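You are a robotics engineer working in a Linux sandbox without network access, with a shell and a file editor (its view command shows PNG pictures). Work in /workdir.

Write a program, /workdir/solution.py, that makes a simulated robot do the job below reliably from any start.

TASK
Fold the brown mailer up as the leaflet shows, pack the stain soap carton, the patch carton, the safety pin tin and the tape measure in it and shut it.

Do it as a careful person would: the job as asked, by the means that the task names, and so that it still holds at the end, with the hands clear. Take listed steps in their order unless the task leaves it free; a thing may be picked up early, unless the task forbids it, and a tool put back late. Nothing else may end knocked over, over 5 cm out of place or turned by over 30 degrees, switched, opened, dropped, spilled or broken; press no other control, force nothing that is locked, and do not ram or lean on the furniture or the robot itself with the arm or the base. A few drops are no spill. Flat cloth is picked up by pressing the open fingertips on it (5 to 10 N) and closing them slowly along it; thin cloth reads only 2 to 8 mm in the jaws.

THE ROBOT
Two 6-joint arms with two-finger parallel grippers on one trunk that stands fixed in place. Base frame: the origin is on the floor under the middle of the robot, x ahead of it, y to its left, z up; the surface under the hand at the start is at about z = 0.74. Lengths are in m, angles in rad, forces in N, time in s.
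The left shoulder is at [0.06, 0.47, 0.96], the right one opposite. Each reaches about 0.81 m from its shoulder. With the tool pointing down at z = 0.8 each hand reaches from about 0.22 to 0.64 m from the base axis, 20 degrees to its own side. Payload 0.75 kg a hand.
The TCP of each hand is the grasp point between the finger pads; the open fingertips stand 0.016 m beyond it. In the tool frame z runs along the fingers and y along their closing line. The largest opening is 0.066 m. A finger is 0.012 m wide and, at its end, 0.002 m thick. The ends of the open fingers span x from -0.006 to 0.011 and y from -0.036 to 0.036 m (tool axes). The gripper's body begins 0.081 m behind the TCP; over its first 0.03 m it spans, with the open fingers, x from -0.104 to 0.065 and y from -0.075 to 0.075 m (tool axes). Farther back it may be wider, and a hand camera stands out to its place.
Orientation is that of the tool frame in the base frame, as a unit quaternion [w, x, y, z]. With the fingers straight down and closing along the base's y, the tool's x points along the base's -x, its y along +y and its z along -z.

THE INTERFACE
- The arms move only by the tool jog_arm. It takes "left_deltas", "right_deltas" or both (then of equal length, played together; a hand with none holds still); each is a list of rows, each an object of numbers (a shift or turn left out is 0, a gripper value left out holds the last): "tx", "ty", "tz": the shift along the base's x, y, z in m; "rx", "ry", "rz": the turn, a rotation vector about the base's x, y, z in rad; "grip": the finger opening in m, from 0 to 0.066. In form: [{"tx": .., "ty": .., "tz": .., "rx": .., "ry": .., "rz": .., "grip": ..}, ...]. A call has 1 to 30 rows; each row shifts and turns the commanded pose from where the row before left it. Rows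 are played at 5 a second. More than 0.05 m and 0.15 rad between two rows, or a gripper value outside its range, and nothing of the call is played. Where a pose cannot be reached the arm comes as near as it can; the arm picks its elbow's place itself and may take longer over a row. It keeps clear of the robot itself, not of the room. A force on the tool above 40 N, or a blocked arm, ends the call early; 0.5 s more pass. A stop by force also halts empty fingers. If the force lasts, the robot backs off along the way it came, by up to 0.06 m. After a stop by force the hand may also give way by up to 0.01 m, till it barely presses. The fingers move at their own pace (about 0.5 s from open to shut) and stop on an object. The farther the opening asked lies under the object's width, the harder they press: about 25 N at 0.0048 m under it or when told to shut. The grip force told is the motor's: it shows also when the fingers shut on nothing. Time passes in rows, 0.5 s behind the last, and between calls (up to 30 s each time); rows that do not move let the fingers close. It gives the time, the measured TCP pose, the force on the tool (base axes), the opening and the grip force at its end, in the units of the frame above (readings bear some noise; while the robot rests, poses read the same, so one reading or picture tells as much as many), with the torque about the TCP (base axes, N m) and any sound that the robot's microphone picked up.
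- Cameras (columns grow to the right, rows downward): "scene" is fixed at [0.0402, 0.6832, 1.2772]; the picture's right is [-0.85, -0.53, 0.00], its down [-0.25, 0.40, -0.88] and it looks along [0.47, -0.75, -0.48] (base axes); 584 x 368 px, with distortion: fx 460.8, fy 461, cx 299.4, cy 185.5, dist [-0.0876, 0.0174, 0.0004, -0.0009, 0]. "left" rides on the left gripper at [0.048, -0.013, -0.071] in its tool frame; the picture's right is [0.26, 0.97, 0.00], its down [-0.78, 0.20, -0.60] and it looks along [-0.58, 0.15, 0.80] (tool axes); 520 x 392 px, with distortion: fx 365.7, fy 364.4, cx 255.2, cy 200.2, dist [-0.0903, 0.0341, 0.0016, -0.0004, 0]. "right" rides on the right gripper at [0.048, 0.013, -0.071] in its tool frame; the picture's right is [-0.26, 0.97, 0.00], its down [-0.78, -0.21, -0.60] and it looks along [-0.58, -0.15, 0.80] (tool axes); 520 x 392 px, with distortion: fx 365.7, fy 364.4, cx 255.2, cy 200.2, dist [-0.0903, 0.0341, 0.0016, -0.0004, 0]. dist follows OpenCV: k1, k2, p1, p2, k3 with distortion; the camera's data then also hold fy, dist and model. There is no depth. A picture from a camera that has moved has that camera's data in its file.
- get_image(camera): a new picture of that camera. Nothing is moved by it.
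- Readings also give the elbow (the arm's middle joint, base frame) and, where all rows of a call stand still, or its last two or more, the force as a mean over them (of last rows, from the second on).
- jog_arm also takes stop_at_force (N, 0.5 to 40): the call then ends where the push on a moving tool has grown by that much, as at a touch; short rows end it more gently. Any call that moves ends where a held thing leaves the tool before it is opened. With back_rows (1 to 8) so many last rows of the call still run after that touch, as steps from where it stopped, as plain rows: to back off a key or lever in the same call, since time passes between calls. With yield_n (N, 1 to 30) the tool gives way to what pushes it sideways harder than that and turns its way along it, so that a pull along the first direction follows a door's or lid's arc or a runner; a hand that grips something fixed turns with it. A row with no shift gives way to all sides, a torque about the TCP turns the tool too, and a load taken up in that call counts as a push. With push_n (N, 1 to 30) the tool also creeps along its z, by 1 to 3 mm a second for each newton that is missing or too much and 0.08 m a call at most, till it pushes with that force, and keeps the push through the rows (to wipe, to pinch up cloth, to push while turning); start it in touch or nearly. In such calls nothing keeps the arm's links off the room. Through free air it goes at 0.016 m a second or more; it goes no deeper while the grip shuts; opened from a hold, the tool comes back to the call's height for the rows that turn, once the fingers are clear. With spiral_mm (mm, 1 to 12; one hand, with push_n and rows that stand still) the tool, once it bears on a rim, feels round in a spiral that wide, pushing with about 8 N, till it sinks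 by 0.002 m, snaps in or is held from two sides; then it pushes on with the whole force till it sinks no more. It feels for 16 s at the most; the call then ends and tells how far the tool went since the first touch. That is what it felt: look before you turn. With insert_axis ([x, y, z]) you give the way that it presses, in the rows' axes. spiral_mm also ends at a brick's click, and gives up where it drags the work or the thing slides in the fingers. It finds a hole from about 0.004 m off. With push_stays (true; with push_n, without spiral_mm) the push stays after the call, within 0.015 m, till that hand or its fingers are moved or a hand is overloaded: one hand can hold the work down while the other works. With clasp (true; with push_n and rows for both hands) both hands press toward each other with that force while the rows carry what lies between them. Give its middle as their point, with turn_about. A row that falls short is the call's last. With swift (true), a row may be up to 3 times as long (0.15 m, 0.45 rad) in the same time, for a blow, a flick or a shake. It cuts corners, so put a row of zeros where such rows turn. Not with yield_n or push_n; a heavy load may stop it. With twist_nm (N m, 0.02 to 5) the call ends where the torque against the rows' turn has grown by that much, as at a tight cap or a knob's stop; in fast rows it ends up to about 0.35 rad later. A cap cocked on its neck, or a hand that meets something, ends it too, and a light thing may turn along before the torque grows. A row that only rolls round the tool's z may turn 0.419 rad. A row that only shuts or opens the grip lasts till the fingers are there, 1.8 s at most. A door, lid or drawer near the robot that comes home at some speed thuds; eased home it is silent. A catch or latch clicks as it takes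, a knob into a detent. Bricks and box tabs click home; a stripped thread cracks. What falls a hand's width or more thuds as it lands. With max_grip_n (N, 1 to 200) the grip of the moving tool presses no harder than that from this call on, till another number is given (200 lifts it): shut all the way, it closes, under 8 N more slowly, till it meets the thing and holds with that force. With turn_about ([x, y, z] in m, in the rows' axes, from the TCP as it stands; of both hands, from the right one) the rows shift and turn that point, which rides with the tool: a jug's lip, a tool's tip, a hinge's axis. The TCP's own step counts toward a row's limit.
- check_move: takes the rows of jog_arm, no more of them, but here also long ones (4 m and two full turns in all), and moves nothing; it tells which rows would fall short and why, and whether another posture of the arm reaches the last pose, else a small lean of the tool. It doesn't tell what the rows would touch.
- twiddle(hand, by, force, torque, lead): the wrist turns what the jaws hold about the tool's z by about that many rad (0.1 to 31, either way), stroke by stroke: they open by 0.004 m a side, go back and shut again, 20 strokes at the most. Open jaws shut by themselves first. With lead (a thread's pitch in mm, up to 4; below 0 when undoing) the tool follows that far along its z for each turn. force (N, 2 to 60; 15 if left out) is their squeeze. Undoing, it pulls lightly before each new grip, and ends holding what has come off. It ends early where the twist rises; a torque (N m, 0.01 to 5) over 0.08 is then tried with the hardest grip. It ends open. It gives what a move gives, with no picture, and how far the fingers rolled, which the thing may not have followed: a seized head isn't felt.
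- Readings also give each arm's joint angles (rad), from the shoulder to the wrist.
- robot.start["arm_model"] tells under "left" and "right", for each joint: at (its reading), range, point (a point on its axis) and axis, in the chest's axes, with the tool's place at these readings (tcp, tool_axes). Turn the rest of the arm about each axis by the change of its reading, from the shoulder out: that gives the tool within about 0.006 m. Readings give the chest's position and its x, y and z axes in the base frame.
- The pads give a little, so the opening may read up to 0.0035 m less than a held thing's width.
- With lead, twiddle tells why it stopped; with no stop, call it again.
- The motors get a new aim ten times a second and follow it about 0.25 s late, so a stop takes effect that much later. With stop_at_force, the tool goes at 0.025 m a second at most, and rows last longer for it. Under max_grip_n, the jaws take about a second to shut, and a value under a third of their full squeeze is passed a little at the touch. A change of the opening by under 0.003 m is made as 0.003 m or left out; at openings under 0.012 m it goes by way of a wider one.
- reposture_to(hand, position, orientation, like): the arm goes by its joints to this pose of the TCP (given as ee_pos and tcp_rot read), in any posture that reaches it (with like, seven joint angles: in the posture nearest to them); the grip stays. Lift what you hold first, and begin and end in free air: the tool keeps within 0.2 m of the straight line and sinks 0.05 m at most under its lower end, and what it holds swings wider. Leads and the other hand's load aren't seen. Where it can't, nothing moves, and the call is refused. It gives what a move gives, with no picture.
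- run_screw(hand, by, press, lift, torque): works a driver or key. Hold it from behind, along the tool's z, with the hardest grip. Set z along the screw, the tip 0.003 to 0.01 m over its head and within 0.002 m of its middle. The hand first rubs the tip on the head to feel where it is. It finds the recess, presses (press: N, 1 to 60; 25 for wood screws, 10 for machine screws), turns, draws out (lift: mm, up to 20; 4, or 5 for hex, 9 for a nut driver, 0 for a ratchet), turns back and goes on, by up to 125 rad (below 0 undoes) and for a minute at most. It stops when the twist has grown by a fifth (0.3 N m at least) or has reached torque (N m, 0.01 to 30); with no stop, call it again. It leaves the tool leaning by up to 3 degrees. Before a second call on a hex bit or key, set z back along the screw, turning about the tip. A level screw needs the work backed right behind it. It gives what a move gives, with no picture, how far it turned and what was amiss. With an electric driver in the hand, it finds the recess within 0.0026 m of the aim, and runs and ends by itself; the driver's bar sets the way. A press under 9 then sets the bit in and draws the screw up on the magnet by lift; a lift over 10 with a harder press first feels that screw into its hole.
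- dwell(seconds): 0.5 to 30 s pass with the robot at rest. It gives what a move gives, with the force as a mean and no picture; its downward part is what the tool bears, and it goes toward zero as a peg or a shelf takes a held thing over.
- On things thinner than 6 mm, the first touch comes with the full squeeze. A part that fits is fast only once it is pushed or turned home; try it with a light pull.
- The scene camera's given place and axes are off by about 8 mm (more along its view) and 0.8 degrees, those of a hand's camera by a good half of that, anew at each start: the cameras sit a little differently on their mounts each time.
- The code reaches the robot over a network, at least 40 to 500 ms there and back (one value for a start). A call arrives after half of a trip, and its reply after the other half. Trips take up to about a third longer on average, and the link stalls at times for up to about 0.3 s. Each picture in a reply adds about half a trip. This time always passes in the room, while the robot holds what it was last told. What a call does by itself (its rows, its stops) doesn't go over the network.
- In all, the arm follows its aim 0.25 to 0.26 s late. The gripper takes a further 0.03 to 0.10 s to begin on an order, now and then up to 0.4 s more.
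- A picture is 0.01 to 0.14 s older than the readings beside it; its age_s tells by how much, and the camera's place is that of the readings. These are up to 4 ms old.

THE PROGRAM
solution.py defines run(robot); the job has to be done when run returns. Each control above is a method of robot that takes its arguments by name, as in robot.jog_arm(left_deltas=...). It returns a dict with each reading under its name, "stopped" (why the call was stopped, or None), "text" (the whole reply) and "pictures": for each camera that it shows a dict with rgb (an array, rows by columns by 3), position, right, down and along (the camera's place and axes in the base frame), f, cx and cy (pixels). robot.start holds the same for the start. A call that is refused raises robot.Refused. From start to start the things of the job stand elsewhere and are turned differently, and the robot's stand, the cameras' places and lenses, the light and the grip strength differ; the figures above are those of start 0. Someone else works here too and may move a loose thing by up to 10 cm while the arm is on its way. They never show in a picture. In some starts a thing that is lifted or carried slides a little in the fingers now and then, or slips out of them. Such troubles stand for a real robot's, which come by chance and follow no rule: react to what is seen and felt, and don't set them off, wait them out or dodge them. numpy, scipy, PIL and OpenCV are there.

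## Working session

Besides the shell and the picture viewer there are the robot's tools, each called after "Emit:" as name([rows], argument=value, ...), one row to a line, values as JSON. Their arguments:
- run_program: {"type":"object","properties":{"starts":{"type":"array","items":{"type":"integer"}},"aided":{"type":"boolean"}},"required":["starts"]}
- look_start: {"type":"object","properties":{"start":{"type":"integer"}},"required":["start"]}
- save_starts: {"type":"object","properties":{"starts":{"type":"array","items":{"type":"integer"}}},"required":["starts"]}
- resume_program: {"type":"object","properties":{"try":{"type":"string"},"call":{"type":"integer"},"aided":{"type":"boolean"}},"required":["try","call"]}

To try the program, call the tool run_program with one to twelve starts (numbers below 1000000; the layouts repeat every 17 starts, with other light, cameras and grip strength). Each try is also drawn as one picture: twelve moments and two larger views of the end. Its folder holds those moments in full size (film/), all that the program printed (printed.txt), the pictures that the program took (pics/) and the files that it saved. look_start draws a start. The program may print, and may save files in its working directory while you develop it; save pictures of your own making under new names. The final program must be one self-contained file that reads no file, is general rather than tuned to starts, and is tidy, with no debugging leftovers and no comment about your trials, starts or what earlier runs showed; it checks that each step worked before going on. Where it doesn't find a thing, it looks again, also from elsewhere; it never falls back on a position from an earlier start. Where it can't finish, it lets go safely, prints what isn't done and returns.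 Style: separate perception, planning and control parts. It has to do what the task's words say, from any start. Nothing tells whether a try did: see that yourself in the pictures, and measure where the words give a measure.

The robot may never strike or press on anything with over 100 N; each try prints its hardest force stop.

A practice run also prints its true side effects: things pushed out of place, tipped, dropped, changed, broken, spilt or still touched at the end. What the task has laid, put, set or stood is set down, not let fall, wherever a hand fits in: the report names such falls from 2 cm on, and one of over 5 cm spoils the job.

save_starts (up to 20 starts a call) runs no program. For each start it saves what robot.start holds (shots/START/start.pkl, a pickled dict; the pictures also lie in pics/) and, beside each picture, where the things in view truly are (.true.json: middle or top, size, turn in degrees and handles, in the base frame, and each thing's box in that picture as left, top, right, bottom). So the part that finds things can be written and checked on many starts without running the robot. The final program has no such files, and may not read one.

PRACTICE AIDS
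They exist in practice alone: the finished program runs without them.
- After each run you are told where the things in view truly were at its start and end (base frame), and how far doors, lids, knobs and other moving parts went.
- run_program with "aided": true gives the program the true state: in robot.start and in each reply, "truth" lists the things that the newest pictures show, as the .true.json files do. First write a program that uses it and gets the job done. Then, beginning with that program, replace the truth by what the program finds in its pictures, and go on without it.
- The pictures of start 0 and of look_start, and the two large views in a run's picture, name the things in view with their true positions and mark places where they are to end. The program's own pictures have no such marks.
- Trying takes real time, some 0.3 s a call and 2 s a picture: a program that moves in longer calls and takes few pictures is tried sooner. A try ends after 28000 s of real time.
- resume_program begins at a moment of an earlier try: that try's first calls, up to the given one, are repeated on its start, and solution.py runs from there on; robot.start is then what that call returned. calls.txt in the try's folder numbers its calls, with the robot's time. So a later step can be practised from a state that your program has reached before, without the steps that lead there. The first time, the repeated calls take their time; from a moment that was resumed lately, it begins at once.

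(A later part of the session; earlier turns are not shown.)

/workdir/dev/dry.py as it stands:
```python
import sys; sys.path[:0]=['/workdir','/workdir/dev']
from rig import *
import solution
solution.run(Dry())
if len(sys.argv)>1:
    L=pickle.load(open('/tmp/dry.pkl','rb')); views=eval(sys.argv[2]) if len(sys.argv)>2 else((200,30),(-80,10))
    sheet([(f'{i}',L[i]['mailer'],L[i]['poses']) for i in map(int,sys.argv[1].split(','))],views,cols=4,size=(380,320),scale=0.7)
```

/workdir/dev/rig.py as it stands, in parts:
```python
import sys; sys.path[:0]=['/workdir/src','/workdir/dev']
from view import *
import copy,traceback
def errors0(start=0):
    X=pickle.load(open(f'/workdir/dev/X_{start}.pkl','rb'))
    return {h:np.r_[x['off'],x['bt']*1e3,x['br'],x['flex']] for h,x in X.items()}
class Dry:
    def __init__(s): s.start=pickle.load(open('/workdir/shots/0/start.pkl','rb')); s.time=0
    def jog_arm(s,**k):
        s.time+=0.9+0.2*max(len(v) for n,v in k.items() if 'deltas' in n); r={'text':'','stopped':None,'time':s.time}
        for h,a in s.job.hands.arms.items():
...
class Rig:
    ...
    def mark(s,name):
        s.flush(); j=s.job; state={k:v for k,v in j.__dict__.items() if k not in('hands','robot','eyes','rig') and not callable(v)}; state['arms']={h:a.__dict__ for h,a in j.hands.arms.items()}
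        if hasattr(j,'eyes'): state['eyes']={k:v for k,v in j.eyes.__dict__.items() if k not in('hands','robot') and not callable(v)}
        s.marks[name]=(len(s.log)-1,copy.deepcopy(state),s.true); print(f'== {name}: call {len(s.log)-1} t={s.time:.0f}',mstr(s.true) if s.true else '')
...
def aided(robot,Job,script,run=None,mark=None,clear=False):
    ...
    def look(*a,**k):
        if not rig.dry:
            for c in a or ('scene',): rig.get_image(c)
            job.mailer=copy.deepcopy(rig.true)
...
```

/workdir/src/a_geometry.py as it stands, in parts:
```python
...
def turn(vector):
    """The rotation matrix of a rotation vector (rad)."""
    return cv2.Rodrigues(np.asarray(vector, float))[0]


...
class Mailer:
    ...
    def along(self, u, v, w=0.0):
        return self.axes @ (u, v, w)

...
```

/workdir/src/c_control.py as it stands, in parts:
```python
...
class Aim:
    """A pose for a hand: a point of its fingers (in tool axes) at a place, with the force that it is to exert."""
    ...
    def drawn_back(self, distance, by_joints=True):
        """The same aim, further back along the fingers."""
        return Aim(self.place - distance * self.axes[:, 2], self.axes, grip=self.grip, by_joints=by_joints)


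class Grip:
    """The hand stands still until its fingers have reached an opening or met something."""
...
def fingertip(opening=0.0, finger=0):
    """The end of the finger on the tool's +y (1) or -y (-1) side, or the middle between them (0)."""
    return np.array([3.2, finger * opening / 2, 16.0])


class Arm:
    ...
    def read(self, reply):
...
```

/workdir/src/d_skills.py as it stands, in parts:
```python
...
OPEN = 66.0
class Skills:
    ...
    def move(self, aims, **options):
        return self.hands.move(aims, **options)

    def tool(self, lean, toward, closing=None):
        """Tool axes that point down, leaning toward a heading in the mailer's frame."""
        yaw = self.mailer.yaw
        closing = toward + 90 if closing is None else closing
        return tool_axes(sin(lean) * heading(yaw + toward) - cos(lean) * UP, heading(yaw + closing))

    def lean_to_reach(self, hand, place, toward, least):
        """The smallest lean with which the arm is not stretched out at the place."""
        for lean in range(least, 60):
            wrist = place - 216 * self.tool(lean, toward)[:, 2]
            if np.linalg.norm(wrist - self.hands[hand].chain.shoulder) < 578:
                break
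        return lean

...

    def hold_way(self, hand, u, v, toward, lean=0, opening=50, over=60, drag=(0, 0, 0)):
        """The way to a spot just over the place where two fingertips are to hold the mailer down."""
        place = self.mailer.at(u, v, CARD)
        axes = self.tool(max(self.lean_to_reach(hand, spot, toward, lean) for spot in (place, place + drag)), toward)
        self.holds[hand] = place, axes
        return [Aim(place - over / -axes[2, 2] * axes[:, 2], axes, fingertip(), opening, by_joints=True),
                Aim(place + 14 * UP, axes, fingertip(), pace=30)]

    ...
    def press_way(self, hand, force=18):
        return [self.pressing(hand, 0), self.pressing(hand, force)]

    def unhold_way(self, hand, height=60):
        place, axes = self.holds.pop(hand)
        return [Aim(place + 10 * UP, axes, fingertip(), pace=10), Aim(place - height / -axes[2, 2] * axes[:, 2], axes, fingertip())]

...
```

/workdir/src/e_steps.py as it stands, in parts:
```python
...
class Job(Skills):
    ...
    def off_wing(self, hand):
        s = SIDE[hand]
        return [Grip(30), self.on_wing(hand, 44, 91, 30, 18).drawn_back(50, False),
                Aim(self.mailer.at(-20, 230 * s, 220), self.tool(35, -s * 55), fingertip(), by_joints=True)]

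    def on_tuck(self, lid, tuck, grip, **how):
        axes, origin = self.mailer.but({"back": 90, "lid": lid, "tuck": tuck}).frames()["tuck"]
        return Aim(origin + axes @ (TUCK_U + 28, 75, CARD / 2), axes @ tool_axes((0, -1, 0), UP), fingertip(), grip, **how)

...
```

View /tmp/m.png

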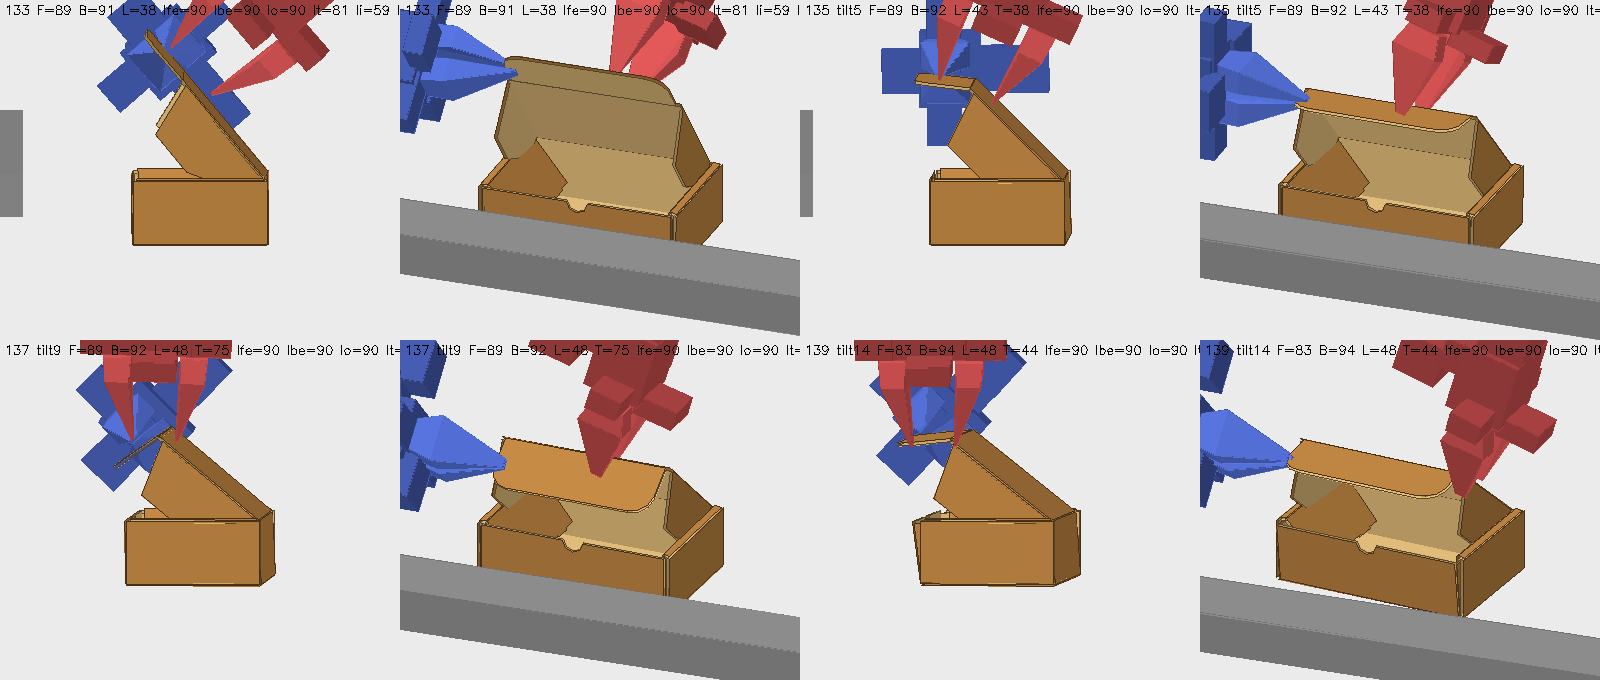

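```bash
cd /workdir
python3 - <<'E'
s=open('src/d_skills.py').read()
s=s.replace("def hold_way(self, hand, u, v, toward, lean=0, opening=50, over=60, drag=(0, 0, 0)):","def hold_way(self, hand, u, v, toward, lean=0, opening=50, over=60, drag=(0, 0, 0), w=CARD):").replace("place = self.mailer.at(u, v, CARD)\n        axes = self.tool(max(","place = self.mailer.at(u, v, w)\n        axes = self.tool(max(")
open('src/d_skills.py','w').write(s)
s=open('src/e_steps.py').read()
a=s.index('    def on_tuck(')
s=s[:a]+'''    def over_lid(self, lean):
        """The right tool's axes for work on the tuck: it closes along u and leans towards the lid's hinge."""
        return turn(self.mailer.along(0, -lean * DEG)) @ self.tool(14, 90, 0)

    def on_tuck(self, lid, tuck, off=0, force=0, **how):
        axes, origin = self.mailer.but({"back": 90, "lid": lid, "tuck": tuck}).frames()["tuck"]
        return Aim(origin + axes @ (TUCK_U + 42, 20, -1 - off), self.over_lid(14), fingertip(), 0, force * axes[:, 2], **how)

    def crease_tuck(self):
        """The lid is pushed shut by its tuck, which then bends down over the front wall."""
        lid = self.mailer.folds["lid"]
        self.move({"right": self.off_wing("right") + [self.on_tuck(lid, 0, 40, by_joints=True), self.on_tuck(lid, 0, 10)]}, free=["right"])
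        self.move({"right": [self.on_tuck(lid + 1, 0, pace=6)],
                   "left": [Grip(0), Grip(0)] + self.off_wing("left") + self.hold_way("left", -30, 101, -90, 28, w=66)}, free=["left"])
        self.look()
        self.move({"left": self.press_way("left", 20)})
        self.move({"right": [self.on_tuck(*folds, force=2) for folds in ((55, 0), (66, 0), (77, 0), (87, 0))]}, pace=25)
        self.look()
        self.move({"right": [self.on_tuck(*folds, force=3) for folds in ((86, 30), (84, 58), (80, 82))]}, pace=12, wait=2)
        self.look()
        self.move({"right": [self.on_tuck(80, 55), self.on_tuck(75, 40, 10), self.on_tuck(60, 40, 30)]}, pace=20, free=["right"])
        self.look()

    def round_tuck(self, lid, tuck, reach, off=0, force=0, **how):
        """The right hand wide open, with the rear fingertip on the lid. The front finger is on the tuck, reach from
        its crease; beyond the tuck's end, its pad bears on the edge."""
        frames = self.mailer.but({"back": 90, "lid": lid, "tuck": tuck}).frames()
        touch = frames["tuck"][1] + frames["tuck"][0] @ (TUCK_U + min(reach, 56), 20, 0)
        for lean in range(60, -30, -1):
            axes = self.over_lid(lean)
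            front = touch + max(reach - 56, 0) * axes[:, 2] - off * axes[:, 1]
            if (front + OPEN * axes[:, 1] - frames["lid"][1]) @ frames["lid"][0][:, 2] > -1 - off / 2:
                break
        print("   lean", lean)
        return Aim(front, axes, fingertip(OPEN, -1), OPEN, force * axes[:, 1], **how)

    def tuck_in(self):
        lid, tuck = self.mailer.folds["lid"], self.mailer.folds["tuck"]
        self.move({"right": [self.round_tuck(lid, tuck, 65, 5).drawn_back(35), self.round_tuck(lid, tuck, 65, 5, pace=12)]})
        self.look()
        self.move({"right": [self.round_tuck(*stage, force=3) for stage in ((lid, tuck, 65), ((lid + 60) / 2, 70, 64), (59, 95, 60), (57, 113, 53))]}, pace=10)
        self.look()
        self.move({"right": [self.round_tuck(*stage, force=2) for stage in ((63, 113, 42), (70, 108, 30), (76, 100, 18))]}, pace=10, twist=0.08)
        self.look()
        top = self.mailer.at(-35, 20, 66)
        self.move({"right": [Aim(top + 22 * UP, self.over_lid(-8), fingertip(OPEN, 1), twist=0.1), Aim(top, self.over_lid(-8), fingertip(OPEN, 1), push=-5 * UP, pace=8),
                             Aim(top, self.over_lid(-8), fingertip(OPEN, 1), push=-14 * UP)]}, wait=1)
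        self.look()
        self.move({"right": [Aim(top + 80 * UP, self.over_lid(-8), fingertip(OPEN, 1))], "left": self.unhold_way("left")}, wait=1)
        self.look()
'''
open('src/e_steps.py','w').write(s)
open('solution.py','w').write('''import sys; sys.path[:0]=['/workdir/src','/workdir/dev']
from rig import *
from e_steps import *
def script(j,rig):
    j.crease_tuck()
    if rig.dry: j.mailer.folds.update({'lid':65,'tuck':45})
    rig.mark('creased')
    j.tuck_in()
def run(robot): aided(robot,Job,script,54,'wings')
''')
E
python3 dev/dry.py 127,130,131,133,134,135,136,137 "((-90,3),)" | cut -c1-220 | tail -32
```

```text
126 crease_tuc R -33,20,205 o30 |   
127 crease_tuc R -33,20,205 o0 |   
128 crease_tuc L -30,101,80 o50 | R -43,20,197 o0 |  l.d405~T:1@29 
129 crease_tuc L -30,101,66 o50 |  l.d405~T:-8@1 
130 crease_tuc R -105,20,76 o0 |  l.d405~T:-8@0 r.fing+1~T:-6@0 r.rail~T:-2@6 
131 crease_tuc R -77,20,48 o0 |  l.d405~T:-8@0 r.rail~T:-0@5 
132 crease_tuc R -93,20,154 o0 |  l.d405~T:-8@0 r.rail~T:-2@2 
== creased: call 132 t=31 @358,-102,0.6 F=90 B=91 L=39 lfe=90 lbe=90 lo=90 lt=81 li=59 lw=90 rfe=90 rbe=90 ro=90 rt=80 ri=99 rw=91
   lean 28
   lean 28
133 tuck_in R -76,22,107 o66 | L=65 T=45  
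134 tuck_in R -76,22,107 o66 |   
135 tuck_in R -76,22,107 o66 |   
   lean 20
   lean 34
   lean 34
   lean 18
136 tuck_in R -22,20,93 o66 |  r.fing-1~T:-9@4 l.d405~hand:1@7 
   lean 12
   lean 8
   lean 4
137 tuck_in R -29,20,80 o66 |  l.d405~hand:1@0 r.fing-1~T:-9@2 r.fing+1~L:-4@3 
138 tuck_in R -68,20,71 o66 |  l.d405~hand:2@2 r.fing-1~T:-6@0 r.fing+1~L:-8@6 
139 tuck_in L -30,133,126 o50 | R -68,20,151 o66 |  l.d405~hand:-2@1 r.fing+1~L:-4@0 
```

View /tmp/m.png

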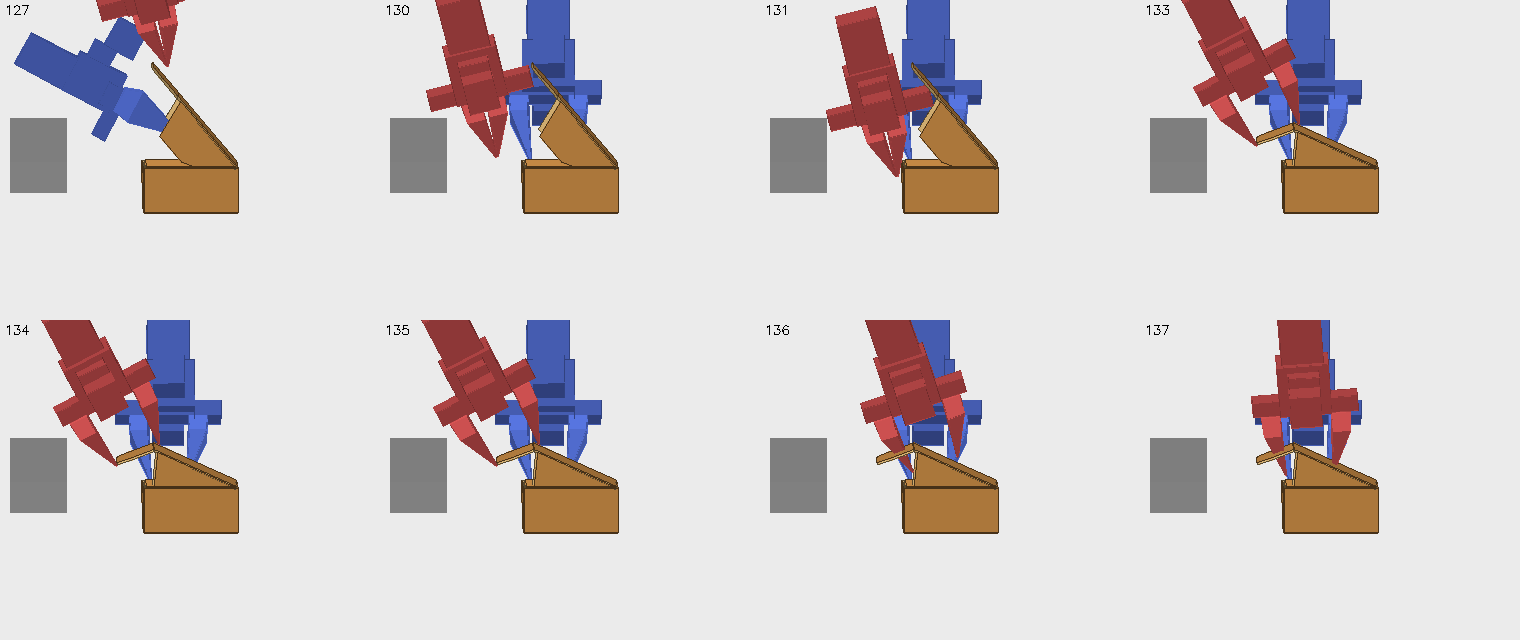

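```bash
cd /workdir && python3 - <<'E'
s=open('src/d_skills.py').read()
s=s.replace("over=60, drag=(0, 0, 0), w=CARD):","over=60, closing=None, w=CARD):").replace("axes = self.tool(max(self.lean_to_reach(hand, spot, toward, lean) for spot in (place, place + drag)), toward)","axes = self.tool(self.lean_to_reach(hand, place, toward, lean), toward, closing)")
open('src/d_skills.py','w').write(s)
s=open('src/e_steps.py').read()
s=s.replace('self.hold_way("left", -30, 101, -90, 28, w=66)','self.hold_way("left", -30, 100, -90, 24, closing=180, w=68)')
s=s.replace("for lean in range(60, -30, -1):","for lean in range(60, 26 if reach > 56 else -30, -1):").replace('        print("   lean", lean)\n','')
open('src/e_steps.py','w').write(s)
E
python3 dev/dry.py | cut -c1-220 | tail -32
```

```text
126 crease_tuc R -33,20,205 o30 |   
127 crease_tuc R -33,20,205 o0 |   
128 crease_tuc L -30,100,82 o50 | R -43,20,197 o0 |   
129 crease_tuc L -30,100,82 o50 | R -43,20,197 o0 |  l.cam~T:-7@12 
130 crease_tuc L -30,100,68 o50 |  l.cam~L:-4@5 l.cam~T:-7@1 l.cam~lw:0@5 
131 crease_tuc R -105,20,76 o0 |  l.cam~L:-4@0 l.cam~T:-7@0 l.cam~lw:0@0 r.fing+1~T:-6@0 r.rail~T:-2@6 
132 crease_tuc R -77,20,48 o0 |  l.cam~L:-4@0 l.cam~T:-7@0 l.cam~lw:0@0 r.rail~T:-0@5 
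133 crease_tuc R -93,20,154 o0 |  l.cam~L:-4@0 l.cam~T:-7@0 l.cam~lw:0@0 r.rail~T:-2@2 
== creased: call 133 t=35 @358,-102,0.6 F=90 B=91 L=39 lfe=90 lbe=90 lo=90 lt=81 li=59 lw=90 rfe=90 rbe=90 ro=90 rt=80 ri=99 rw=91
134 tuck_in R -76,22,107 o66 | L=65 T=45  
135 tuck_in R -76,22,107 o66 |   
136 tuck_in R -76,22,107 o66 |   
137 tuck_in R -22,20,93 o66 |  r.fing-1~T:-9@4 
138 tuck_in R -29,20,80 o66 |  r.fing-1~T:-9@2 r.fing+1~L:-4@3 
139 tuck_in R -68,20,71 o66 |  r.fing-1~T:-6@0 r.fing+1~L:-8@6 
140 tuck_in L -30,127,128 o50 | R -68,20,151 o66 |  r.fing+1~L:-4@0 
```

Emit:
resume_program(try="054_start0", call=125, aided=true)

```text
start 0: the program ran to its end; ended at 308 s after 12 calls; force stops 0; side effects: kit mailer left roll is still touched; picture: runs/055_start0/film.png
truly, at the start (base frame, m): brown mailer middle [0.346, -0.151, 0.741], turned -104.0 degrees; stain soap carton middle [0.353, 0.232, 0.757], turned 0.0 degrees; brown mailer inside top [0.35, -0.152, 0.743], turned -104.0 degrees; patch carton middle [0.475, 0.148, 0.756], turned 0.0 degrees; safety pin tin middle [0.353, 0.148, 0.757], turned -90.0 degrees; tape measure middle [0.477, 0.232, 0.756], turned 0.0 degrees; brown mailer front wall middle [0.251, -0.127, 0.741], turned to 0.0 degrees (shut 90.0, open 0.0); brown mailer left outer wall middle [0.379, -0.02, 0.741], turned to 0.0 degrees (shut 90.0, open 0.0); brown mailer back wall middle [0.441, -0.174, 0.741], turned to -0.0 degrees (shut 90.0, open 0.0); brown mailer left front ear middle [0.283, -0.002, 0.741], turned to -0.0 degrees (shut 90.0, open 0.0); brown mailer left wall top middle [0.387, 0.014, 0.741], turned to 0.0 degrees (shut 90.0, open 0.0); brown mailer left back ear middle [0.471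, -0.048, 0.741], turned to 0.0 degrees (shut 90.0, open 0.0); brown mailer left inner wall middle [0.395, 0.047, 0.741], turned to 0.0 degrees (shut 90.0, open 0.0); brown mailer right outer wall middle [0.314, -0.282, 0.741], turned to 0.0 degrees (shut 90.0, open 0.0); brown mailer right back ear middle [0.409, -0.3, 0.741], turned to 0.0 degrees (shut 90.0, open 0.0); brown mailer right wall top middle [0.305, -0.316, 0.741], turned to 0.0 degrees (shut 90.0, open 0.0)
truly, at the end (base frame, m): brown mailer middle [0.361, -0.102, 0.742], turned -88.0 degrees; stain soap carton middle [0.353, 0.232, 0.757], turned 0.0 degrees; patch carton middle [0.475, 0.148, 0.756], turned 0.0 degrees; safety pin tin middle [0.353, 0.148, 0.757], turned -90.0 degrees; tape measure middle [0.477, 0.232, 0.756], turned 0.0 degrees; brown mailer left wall top middle [0.357, -0.002, 0.805], turned to 81.4 degrees (shut 90.0, open 0.0); brown mailer left lid wing middle [0.352, -0.01, 0.803], turned to 88.6 degrees (shut 90.0, open 0.0); brown mailer left outer wall middle [0.356, 0.001, 0.773], turned to 89.6 degrees (shut 90.0, open 0.0); brown mailer tuck flap middle [0.275, -0.106, 0.844], turned to 21.2 degrees (shut 90.0, open 0.0); brown mailer left back ear middle [0.393, 0.0, 0.771], turned to 89.6 degrees (shut 90.0, open 0.0); brown mailer lid middle [0.365, -0.102, 0.825], turned to 70.7 degrees (shut 90.0, open 0.0); brown mailer front wall middle [0.295, -0.105, 0.773], turned to 91.0 degrees (shut 90.0, open 0.0); brown mailer back wall middle [0.427, -0.099, 0.773], turned to 90.9 degrees (shut 90.0, open 0.0); brown mailer right lid wing middle [0.36, -0.195, 0.803], turned to 88.6 degrees (shut 90.0, open 0.0); brown mailer right wall top middle [0.365, -0.202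, 0.805], turned to 80.2 degrees (shut 90.0, open 0.0); brown mailer right front ear middle [0.329, -0.203, 0.771], turned to 89.6 degrees (shut 90.0, open 0.0)
truly, parts that move: brown mailer front wall turns from 90 (shut) to 0 (open) degrees: 0 at the start, 0 to 91.2 on the way, 91 at the end; brown mailer left outer wall turns from 90 (shut) to 0 (open) degrees: 0 at the start, 0 to 90.4 on the way, 89.6 at the end; brown mailer back wall turns from 90 (shut) to 0 (open) degrees: -0 at the start, -0 to 91.2 on the way, 90.9 at the end; brown mailer left front ear turns from 90 (shut) to 0 (open) degrees: -0 at the start, -0 to -0 on the way, -0 at the end; brown mailer left wall top turns from 90 (shut) to 0 (open) degrees: 0 at the start, -0.1 to 98.1 on the way, 81.4 at the end; brown mailer left back ear turns from 90 (shut) to 0 (open) degrees: 0 at the start, 0 to 90 on the way, 89.6 at the end; brown mailer left inner wall turns from 90 (shut) to 0 (open) degrees: 0 at the start, 0 to 109.5 on the way, 97.9 at the end; brown mailer right outer wall turns from 90 (shut) to 0 (open) degrees: 0 at the start, 0 to 90.3 on the way, 89.6 at the end
126 crease_tuc R -23,-231,216 e11,-249,11 F1,1,-3 o30 | rw=87  
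127 crease_tuc R -32,21,205 e1,2,-0 F3,3,1 o0 g20 |   
128 crease_tuc L -20,185,186 e9,83,105 F-2,3,-1 o50 | R -41,21,200 e1,0,3 F3,4,1 o0 | tilt1 L=36 T=4 lw=86  
129 crease_tuc L -30,101,82 e-2,1,1 F-2,4,0 o50 | R -41,21,200 e1,0,3 F2,2,1 o0 | tilt1   
131 crease_tuc L -29,103,64 e-2,2,-4 F-0,-2,19 o50 | @354,-104,-0.1   
132 crease_tuc L -29,103,64 e-2,2,-4 F1,-2,21 o50 | R -104,20,76 e-1,0,1 F1,-0,2 o0 g19 | L=84 lw=89 rw=89  
134 crease_tuc L -29,105,63 e1,4,-5 F1,-0,20 o50 | R -92,21,45 e-9,-1,-2 F-9,-6,4 o0 g19 | @360,-102,2.4 F=91 L=87 T=42  
136 crease_tuc L -29,105,63 e1,3,-5 F0,0,20 o50 | R -94,19,153 e-1,-1,-1 F-1,-0,-2 o0 g19 | L=71 T=21  
== creased: call 137 t=307 @361,-102,2.3 F=91 B=91 L=71 T=21 lfe=90 lbe=90 lo=90 lt=81 li=59 lw=89 rfe=90 rbe=90 ro=90 rt=80 ri=99 rw=89
^^^^^^^^^^^^^^^^^^^^^^^^^^^^^^^^^^^^^^^^^^^^^^^^^^^^^^^^^^^^^^^^^^^^^^^^^^^^^^^^^^^^^^^^^^^^^^^^^^^^^
  File "/workdir/src/d_skills.py", line 14, in move
    return self.hands.move(aims, **options)
           ~~~~~~~~~~~~~~~^^^^^^^^^^^^^^^^^
  File "/workdir/src/c_control.py", line 163, in move
    counts = {hand: self.arms[hand].steps(way[stage], pace, twist) for hand, way in aims.items() if stage < len(way)}
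                    ~~~~~~~~~~~~~~~~~~~~~^^^^^^^^^^^^^^^^^^^^^^^^^
  File "/workdir/src/c_control.py", line 110, in steps
    joints = np.abs(self.readings_for(aim.place, aim.axes) - self.goal).max() if aim.by_joints else 0
                    ~~~~~~~~~~~~~~~~~^^^^^^^^^^^^^^^^^^^^^
  File "/workdir/src/c_control.py", line 101, in readings_for
    raise Trouble(f"the {self.hand} hand cannot reach {np.round(place)}")
c_control.Trouble: the right hand cannot reach [ 255. -100.  895.]
```

```bash
cd /workdir && ls runs/055_start0/pics runs/055_start0/film | head -40; python3 dev/view.py 55 133,135,137 "((-90,1),)" 1.6; python3 - <<'E'
import cv2,glob,numpy as np
f=sorted(glob.glob('/workdir/runs/055_start0/pics/*scene*.png')); print(f)
a=cv2.imread('/tmp/m.png'); T=[cv2.resize(cv2.imread(x)[130:368,220:500],(400,340),interpolation=cv2.INTER_CUBIC) for x in f[-3:]]
cv2.imwrite('/tmp/m.png',np.vstack([a,np.hstack(T)]))
E
```

```text
runs/055_start0/film:
00_223s.png
01_235s.png
02_248s.png
03_262s.png
04_271s.png
05_292s.png
06_292s.png
07_295s.png
08_300s.png
09_305s.png
10_307s.png
11_308s.png

runs/055_start0/pics:
165_scene.json
165_scene.png
171_scene.json
171_scene.png
174_scene.json
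174_scene.png
176_scene.json
176_scene.png
178_scene.json
178_scene.png
133 l.fing-1~L:5 l.fing+1~lfe:2 l.fing-1~lo:-2 l.fing+1~lo:-2 l.fing-1~lt:-2 l.fing+1~lt:-3 l.fing-1~li:-0 l.fing+1~li:1 l.fing-1~lw:5 l.fing+1~lw:5 r.fing-1~T:-0 r.fing+1~T:-0
135 l.fing-1~L:5 l.fing+1~lfe:2 l.fing-1~lo:-3 l.fing+1~lo:-2 l.fing-1~lt:-2 l.fing+1~lt:-2 l.fing-1~li:0 l.fing+1~li:3 l.fing-1~lw:5 r.fing-1~T:-1 r.fing+1~T:-2 r.rail~beam:14
137 l.fing+1~lfe:2 l.fing-1~lo:-2 l.fing+1~lo:-2 l.fing-1~lt:-2 l.fing+1~lt:-2 l.fing-1~li:0 l.fing+1~li:3 l.fing-1~lw:4
['/workdir/runs/055_start0/pics/165_scene.png', '/workdir/runs/055_start0/pics/171_scene.png', '/workdir/runs/055_start0/pics/174_scene.png', '/workdir/runs/055_start0/pics/176_scene.png', '/workdir/runs/055_start0/pics/178_scene.png']
```

View /tmp/m.png

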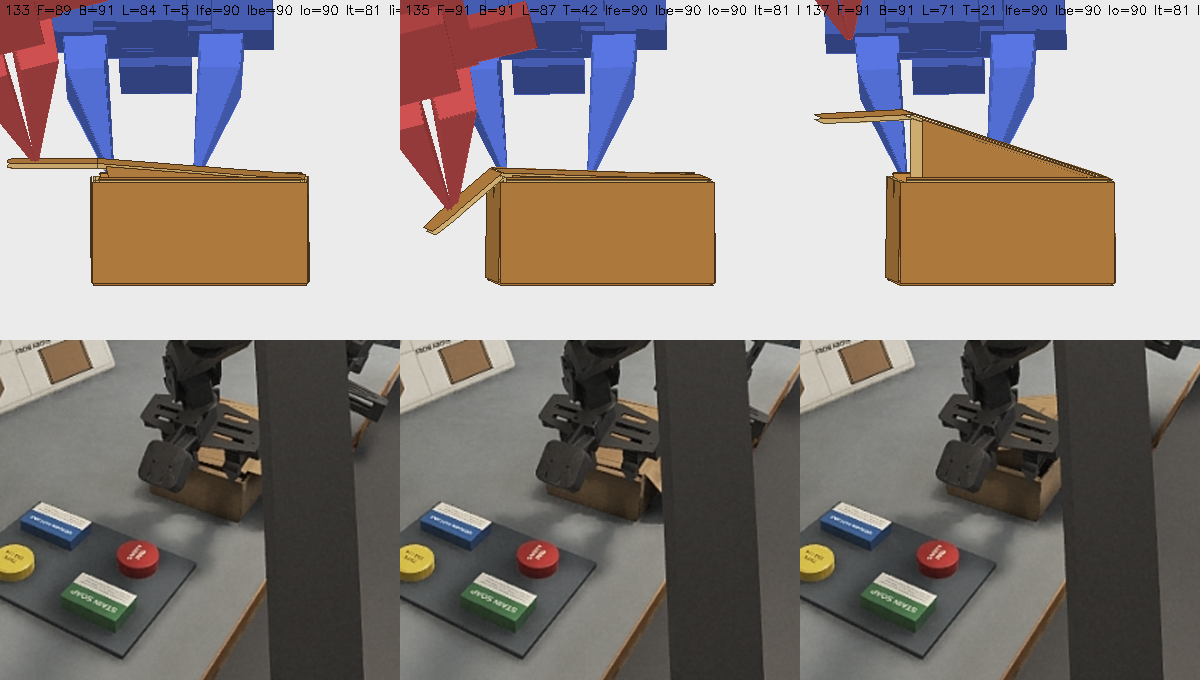

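```bash
cd /workdir && python3 - <<'E'
s=open('src/e_steps.py').read()
a=s.index('    def over_lid(')
s=s[:a]+'''    def over_lid(self, lean):
        """The right tool's axes for work on the tuck: it closes along u and leans towards the lid's hinge."""
        return turn(self.mailer.along(0, -lean * DEG)) @ self.tool(20, 90, 180)

    def lid_at(self, lid, tuck):
        return self.mailer.but({"back": 90, "lid": lid, "tuck": tuck})

    def on_tuck(self, lid, tuck, off=0, force=0, **how):
        axes, origin = self.lid_at(lid, tuck).frames()["tuck"]
        return Aim(origin + axes @ (TUCK_U + 42, 5, -1 - off), self.over_lid(10), fingertip(), 0, force * axes[:, 2], **how)

    def at_tuck_edge(self, lid, tuck, off=0, force=0, **how):
        """The slanted back of the shut fingers against the tuck's edge."""
        axes = self.over_lid(max(lid + tuck - 152, -4))
        edge = self.lid_at(lid, tuck).on("tuck", TUCK_U + 56, 5, 0)
        return Aim(edge + self.mailer.along(-off, 0), axes, fingertip(14, -1) - (0, 0, 12), 0, self.mailer.along(force, 0), **how)

    def crease_tuck(self):
        """The lid is pushed shut by its tuck, which bends a little over the front wall. A push on the tuck's edge
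        towards the lid's hinge then folds it."""
        lid = self.mailer.folds["lid"]
        self.move({"right": self.off_wing("right") + [self.on_tuck(lid, 0, 40, by_joints=True), self.on_tuck(lid, 0, 10)]}, free=["right"])
        self.move({"right": [self.on_tuck(lid + 1, 0, pace=6)],
                   "left": [Grip(0), Grip(0)] + self.off_wing("left") + self.hold_way("left", -22, 99, -90, 32, OPEN, closing=180, w=68)}, free=["left"])
        self.move({"left": self.press_way("left", 20)})
        self.move({"right": [self.on_tuck(*folds, force=2) for folds in ((55, 0), (66, 0), (77, 0), (87, 0))] + [self.on_tuck(87, 40, force=4, pace=12)]}, pace=25, wait=2)
        self.look()
        self.move({"right": [self.on_tuck(85, 20), self.on_tuck(62, 20, 10)]}, pace=20, free=["right"])
        self.look()
        self.rig.mark("bent")

    def fold_tuck(self):
        lid, tuck = self.mailer.folds["lid"], self.mailer.folds["tuck"]
        self.move({"right": [self.at_tuck_edge(lid, tuck, 10).drawn_back(40), self.at_tuck_edge(lid, tuck, 10), self.at_tuck_edge(lid, tuck, pace=8)]})
        self.look()
        self.move({"right": [self.at_tuck_edge(*folds, force=3) for folds in ((lid, tuck + 12), (lid - 4, 50), (61, 75))]}, pace=10)
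        self.look()
        self.move({"right": [self.at_tuck_edge(*folds, force=3) for folds in ((56, 98), (53, 122))]}, pace=10, wait=2)
        self.look()
        self.move({"right": [self.at_tuck_edge(54, 95), self.at_tuck_edge(54, 65, 5), self.at_tuck_edge(54, 65, 15).drawn_back(40, False)]}, pace=15, free=["right"])
        self.look()

    def round_tuck(self, lid, tuck, reach, off=0, force=0, **how):
        """The right hand wide open, with the rear fingertip on the lid. The front finger is on the tuck, reach from
        its crease; beyond the tuck's end, its pad bears on the edge."""
        frames = self.lid_at(lid, tuck).frames()
        touch = frames["tuck"][1] + frames["tuck"][0] @ (TUCK_U + min(reach, 56), 5, 0)
        for lean in range(60, -30, -1):
            axes = self.over_lid(lean)
            front = touch + max(reach - 56, 0) * axes[:, 2] + off * axes[:, 1]
            if (front - OPEN * axes[:, 1] - frames["lid"][1]) @ frames["lid"][0][:, 2] > -2 - off:
                break
        print("   lean", lean)
        return Aim(front, axes, fingertip(OPEN, 1), OPEN, -force * axes[:, 1], **how)

    def tuck_in(self):
        lid, tuck = self.mailer.folds["lid"], self.mailer.folds["tuck"]
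        self.move({"right": [Grip(OPEN), self.round_tuck(lid, tuck, 64, 4).drawn_back(35), self.round_tuck(lid, tuck, 64, 4, pace=12)]})
        self.look()
        self.move({"right": [self.round_tuck(*stage, force=3) for stage in ((lid, tuck, 64), (57, 95, 60), (57, 113, 53))]}, pace=10)
        self.look()
        self.move({"right": [self.round_tuck(*stage, force=2) for stage in ((63, 113, 42), (70, 108, 30), (76, 100, 18))]}, pace=10, twist=0.08)
        self.look()
        top = self.mailer.at(-35, 5, 66)
        self.move({"right": [Aim(top + 22 * UP, self.over_lid(-8), fingertip(OPEN, -1), twist=0.1), Aim(top, self.over_lid(-8), fingertip(OPEN, -1), push=-5 * UP, pace=8),
                             Aim(top, self.over_lid(-8), fingertip(OPEN, -1), push=-14 * UP)]}, wait=1)
        self.look()
        self.move({"right": [Aim(top + 80 * UP, self.over_lid(-8), fingertip(OPEN, -1))], "left": self.unhold_way("left")}, wait=1)
        self.look()
'''
open('src/e_steps.py','w').write(s)
open('solution.py','w').write('''import sys; sys.path[:0]=['/workdir/src','/workdir/dev']
from rig import *
from e_steps import *
def script(j,rig):
    j.crease_tuck()
    if rig.dry: j.mailer.folds.update({'lid':71,'tuck':20})
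    j.fold_tuck()
    if rig.dry: j.mailer.folds.update({'lid':54,'tuck':66})
    rig.mark('creased')
    j.tuck_in()
def run(robot): aided(robot,Job,script,54,'wings')
''')
E
python3 dev/dry.py 133,134,135,136,138,139,140,141 "((-90,3),)" | cut -c1-220 | tail -32
```

```text
126 crease_tuc R -33,5,205 o30 |   
127 crease_tuc R -33,5,205 o0 |   
128 crease_tuc L -22,99,82 o66 | R -43,5,197 o0 |   
129 crease_tuc L -22,99,82 o66 | R -43,5,197 o0 |  l.cam~T:3@13 
130 crease_tuc L -22,99,68 o66 |  l.cam~T:2@1 l.cam~L:3@5 
131 crease_tuc R -98,5,48 o0 |  l.cam~L:3@0 l.cam~T:2@0 r.fing-1~T:-7@0 r.rail~T:-9@6 
132 crease_tuc R -88,5,144 o0 |  l.cam~L:3@0 l.cam~T:2@0 r.rail~T:-8@2 
== bent: call 132 t=29 @358,-102,0.6 F=90 B=91 L=39 lfe=90 lbe=90 lo=90 lt=81 li=59 lw=90 rfe=90 rbe=90 ro=90 rt=80 ri=99 rw=91
133 fold_tuck R -120,9,96 o0 | L=71 T=20  
134 fold_tuck R -95,9,77 o0 |  r.fing-1~T:-7@3 r.fing+1~T:-6@4 
135 fold_tuck R -46,9,74 o0 |  r.fing-1~T:-7@2 r.fing+1~T:-9@4 r.fing-1~L:-7@3 
136 fold_tuck R -109,-5,142 o0 |  r.fing-1~L:-7@0 r.fing+1~T:-9@0 r.fing-1~T:-7@1 
== creased: call 136 t=40 @358,-102,0.6 F=90 B=91 L=39 lfe=90 lbe=90 lo=90 lt=81 li=59 lw=90 rfe=90 rbe=90 ro=90 rt=80 ri=99 rw=91
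   lean 39
   lean 39
137 tuck_in R -61,8,126 o66 | L=54 T=66  
   lean 24
   lean 34
   lean 20
138 tuck_in R -22,5,94 o66 |  r.fing+1~T:-10@6 
   lean 13
   lean 9
   lean 4
139 tuck_in R -29,5,80 o66 |  r.cam~L:-4@4 r.fing+1~T:-10@2 r.cam~T:-4@4 r.fing-1~L:-7@4 
140 tuck_in R -68,5,71 o66 |  r.fing-1~L:-12@5 r.cam~L:-6@5 r.fing+1~T:-8@0 r.cam~T:-10@5 
141 tuck_in L -22,136,128 o66 | R -68,5,151 o66 |  r.fing-1~L:-8@0 
```

Emit:
resume_program(try="054_start0", call=125, aided=true)

```text
start 0: the program ran to its end; ended at 323 s after 22 calls; force stops 1, the hardest at 41 N; side effects: kit mailer lid is still touched; kit mailer flap is still touched; kit mailer left roll is still touched; picture: runs/056_start0/film.png
truly, at the start (base frame, m): brown mailer middle [0.346, -0.151, 0.741], turned -104.0 degrees; stain soap carton middle [0.353, 0.232, 0.757], turned 0.0 degrees; brown mailer inside top [0.35, -0.152, 0.743], turned -104.0 degrees; patch carton middle [0.475, 0.148, 0.756], turned 0.0 degrees; safety pin tin middle [0.353, 0.148, 0.757], turned -90.0 degrees; tape measure middle [0.477, 0.232, 0.756], turned 0.0 degrees; brown mailer front wall middle [0.251, -0.127, 0.741], turned to 0.0 degrees (shut 90.0, open 0.0); brown mailer left outer wall middle [0.379, -0.02, 0.741], turned to 0.0 degrees (shut 90.0, open 0.0); brown mailer back wall middle [0.441, -0.174, 0.741], turned to -0.0 degrees (shut 90.0, open 0.0); brown mailer left front ear middle [0.283, -0.002, 0.741], turned to -0.0 degrees (shut 90.0, open 0.0); brown mailer left wall top middle [0.387, 0.014, 0.741], turned to 0.0 degrees (shut 90.0, open 0.0); brown mailer left back ear middle [0.471, -0.048, 0.741], turned to 0.0 degrees (shut 90.0, open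 0.0); brown mailer left inner wall middle [0.395, 0.047, 0.741], turned to 0.0 degrees (shut 90.0, open 0.0); brown mailer right outer wall middle [0.314, -0.282, 0.741], turned to 0.0 degrees (shut 90.0, open 0.0); brown mailer right back ear middle [0.409, -0.3, 0.741], turned to 0.0 degrees (shut 90.0, open 0.0); brown mailer right wall top middle [0.305, -0.316, 0.741], turned to 0.0 degrees (shut 90.0, open 0.0)
truly, at the end (base frame, m): brown mailer middle [0.406, -0.085, 0.742], turned -78.0 degrees; stain soap carton middle [0.353, 0.232, 0.757], turned 0.0 degrees; patch carton middle [0.475, 0.148, 0.756], turned 0.0 degrees; safety pin tin middle [0.353, 0.148, 0.757], turned -90.0 degrees; tape measure middle [0.477, 0.232, 0.756], turned 0.0 degrees; brown mailer tuck flap middle [0.355, -0.096, 0.874], turned to 72.9 degrees (shut 90.0, open 0.0); brown mailer left wall top middle [0.385, 0.013, 0.805], turned to 81.4 degrees (shut 90.0, open 0.0); brown mailer left lid wing middle [0.391, 0.007, 0.83], turned to 88.6 degrees (shut 90.0, open 0.0); brown mailer left outer wall middle [0.384, 0.016, 0.773], turned to 90.2 degrees (shut 90.0, open 0.0); brown mailer lid middle [0.426, -0.08, 0.847], turned to 52.4 degrees (shut 90.0, open 0.0); brown mailer front wall middle [0.342, -0.099, 0.773], turned to 90.6 degrees (shut 90.0, open 0.0); brown mailer right inner wall middle [0.427, -0.179, 0.775], turned to 99.1 degrees (shut 90.0, open 0.0); brown mailer back wall middle [0.473, -0.07, 0.773], turned to 86.8 degrees (shut 90.0, open 0.0); goods board middle [0.415, 0.19, 0.744], turned -90.0 degrees
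truly, parts that move: brown mailer front wall turns from 90 (shut) to 0 (open) degrees: 0 at the start, 0 to 90.8 on the way, 90.6 at the end; brown mailer left outer wall turns from 90 (shut) to 0 (open) degrees: 0 at the start, 0 to 90.4 on the way, 90.2 at the end; brown mailer back wall turns from 90 (shut) to 0 (open) degrees: -0 at the start, -0 to 91.2 on the way, 86.8 at the end; brown mailer left front ear turns from 90 (shut) to 0 (open) degrees: -0 at the start, -0 to -0 on the way, -0 at the end; brown mailer left wall top turns from 90 (shut) to 0 (open) degrees: 0 at the start, 0 to 81.4 on the way, 81.4 at the end; brown mailer left back ear turns from 90 (shut) to 0 (open) degrees: 0 at the start, 0 to 0 on the way, 0 at the end; brown mailer left inner wall turns from 90 (shut) to 0 (open) degrees: 0 at the start, 0 to 0 on the way, 0 at the end; brown mailer right outer wall turns from 90 (shut) to 0 (open) degrees: 0 at the start, 0 to 89.6 on the way, 89.6 at the end
T=2 lw=86  
129 crease_tuc L -23,100,82 e-3,0,0 F-2,4,1 o66 | R -41,6,200 e1,1,3 F2,2,1 o0 | tilt1   
130 crease_tuc L -24,103,63 e-3,3,-4 F-1,1,20 o66 | @356,-103,0.1   
131 crease_tuc L -23,103,63 e-3,3,-4 F-1,-1,21 o66 | R -97,6,49 e-1,0,1 F-3,-0,7 o0 g20 | F=91 L=87 T=34 lw=89 rw=89  
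133 crease_tuc L -24,103,63 e-3,3,-4 F-1,1,22 o66 | R -90,3,142 e-1,-1,-2 F1,1,-2 o0 g20 | L=70 T=16  
== bent: call 134 t=301 @355,-103,0.1 F=91 B=91 L=70 T=16 lfe=90 lbe=90 lo=90 lt=81 li=59 lw=88 rfe=90 rbe=90 ro=90 rt=80 ri=99 rw=88
135 fold_tuck L -24,103,63 e-3,3,-4 F-1,0,20 o66 | R -120,8,105 e-1,-1,1 F-4,-3,0 o0 g20 |   
137 fold_tuck L -24,105,63 e3,6,-5 F1,1,20 o66 | R -113,10,76 e-7,-2,-1 F-10,-7,1 o0 | @366,-100,3.2 B=87 L=78 T=33  
139 fold_tuck L -24,107,63 e9,8,-5 F2,1,20 o66 | R -59,11,74 e0,0,0 F-1,1,1 o0 g20 | @381,-97,7.5 tilt1 L=62 T=102  
141 fold_tuck L -24,108,62 e9,8,-5 F2,2,19 o66 | R -107,-2,142 e1,1,1 F3,3,-0 o0 g19 | @381,-98,7.6 B=88 L=58 T=56  
== creased: call 142 t=314 @381,-98,7.6 F=91 B=88 L=58 T=56 lfe=90 lbe=90 lo=90 lt=81 li=59 lw=88 rfe=90 rbe=90 ro=90 rt=80 ri=99 rw=88
   lean 33
   lean 33
143 tuck_in L -24,108,62 e9,8,-5 F2,0,19 o66 | R -69,7,121 e-1,-1,1 F-2,-2,2 o66 |   
   lean 22
   lean 34
   lean 20
145 tuck_in L -24,110,62 e23,13,-6 F5,7,23 o66 | R -40,6,119 e2,5,24 F-23,-17,26 o66 | @401,-88,12.1 B=84 T=71  
   lean 13
   lean 9
   lean 4
147 tuck_in L -25,109,62 e27,14,-5 F-0,2,1 o66 | R -41,7,123 e-11,4,41 F2,1,2 o66 | @406,-84,12.2 B=86 L=53 T=73  stopped in row 2 (right hand): the force on the tool passed its limit at 41 N (the reading
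ev/rig.py", line 90, in aided
    try: script(job,rig)
         ~~~~~~^^^^^^^^^
  File "solution.py", line 10, in script
    j.tuck_in()
    ~~~~~~~~~^^
  File "/workdir/src/e_steps.py", line 266, in tuck_in
    self.move({"right": [self.round_tuck(*stage, force=2) for stage in ((63, 113, 42), (70, 108, 30), (76, 100, 18))]}, pace=10, twist=0.08)
    ~~~~~~~~~^^^^^^^^^^^^^^^^^^^^^^^^^^^^^^^^^^^^^^^^^^^^^^^^^^^^^^^^^^^^^^^^^^^^^^^^^^^^^^^^^^^^^^^^^^^^^^^^^^^^^^^^^^^^^^^^^^^^^^^^^^^^^^^
  File "/workdir/src/d_skills.py", line 14, in move
    return self.hands.move(aims, **options)
           ~~~~~~~~~~~~~~~^^^^^^^^^^^^^^^^^
  File "/workdir/src/c_control.py", line 177, in move
    raise Trouble(reply["stopped"])
c_control.Trouble: stopped in row 2 (right hand): the force on the tool passed its limit at 41 N (the readings are from after the stop); the commanded pose is now the measured one
```

```bash
cd /workdir && python3 dev/view.py 56 144,146,147 "((-78,1),)" 1.5; ls runs/056_start0/film; python3 - <<'E'
import cv2,glob,numpy as np
f=sorted(glob.glob('/workdir/runs/056_start0/film/*.png')); a=cv2.imread('/tmp/m.png'); print(cv2.imread(f[-1]).shape)
T=[cv2.resize(cv2.imread(x),(600,400)) for x in f[-2:]]
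cv2.imwrite('/tmp/m.png',np.vstack([a,np.hstack(T)]))
E
```

```text
144 l.fing+1~lfe:5 l.fing-1~lo:-2 l.fing+1~lo:3 l.fing-1~lt:-2 l.fing+1~lt:3 l.fing-1~li:1 l.fing-1~lw:4 r.fing-1~L:-0 r.fing-1~T:-0
146 l.fing-1~lo:-2 l.fing+1~lo:6 l.fing-1~lt:-2 l.fing-1~li:1 l.fing-1~lw:4 r.fing-1~L:1 r.fing+1~T:-2
147 l.fing-1~lo:-2 l.fing+1~lo:5 l.fing-1~lt:-2 l.fing+1~lt:6 l.fing-1~li:0 l.fing-1~lw:4 r.fing-1~L:-0 r.fing+1~T:-0
00_271s.png
01_271s.png
02_288s.png
03_299s.png
04_301s.png
05_304s.png
06_306s.png
07_311s.png
08_314s.png
09_318s.png
10_321s.png
11_323s.png
(400, 640, 3)
```

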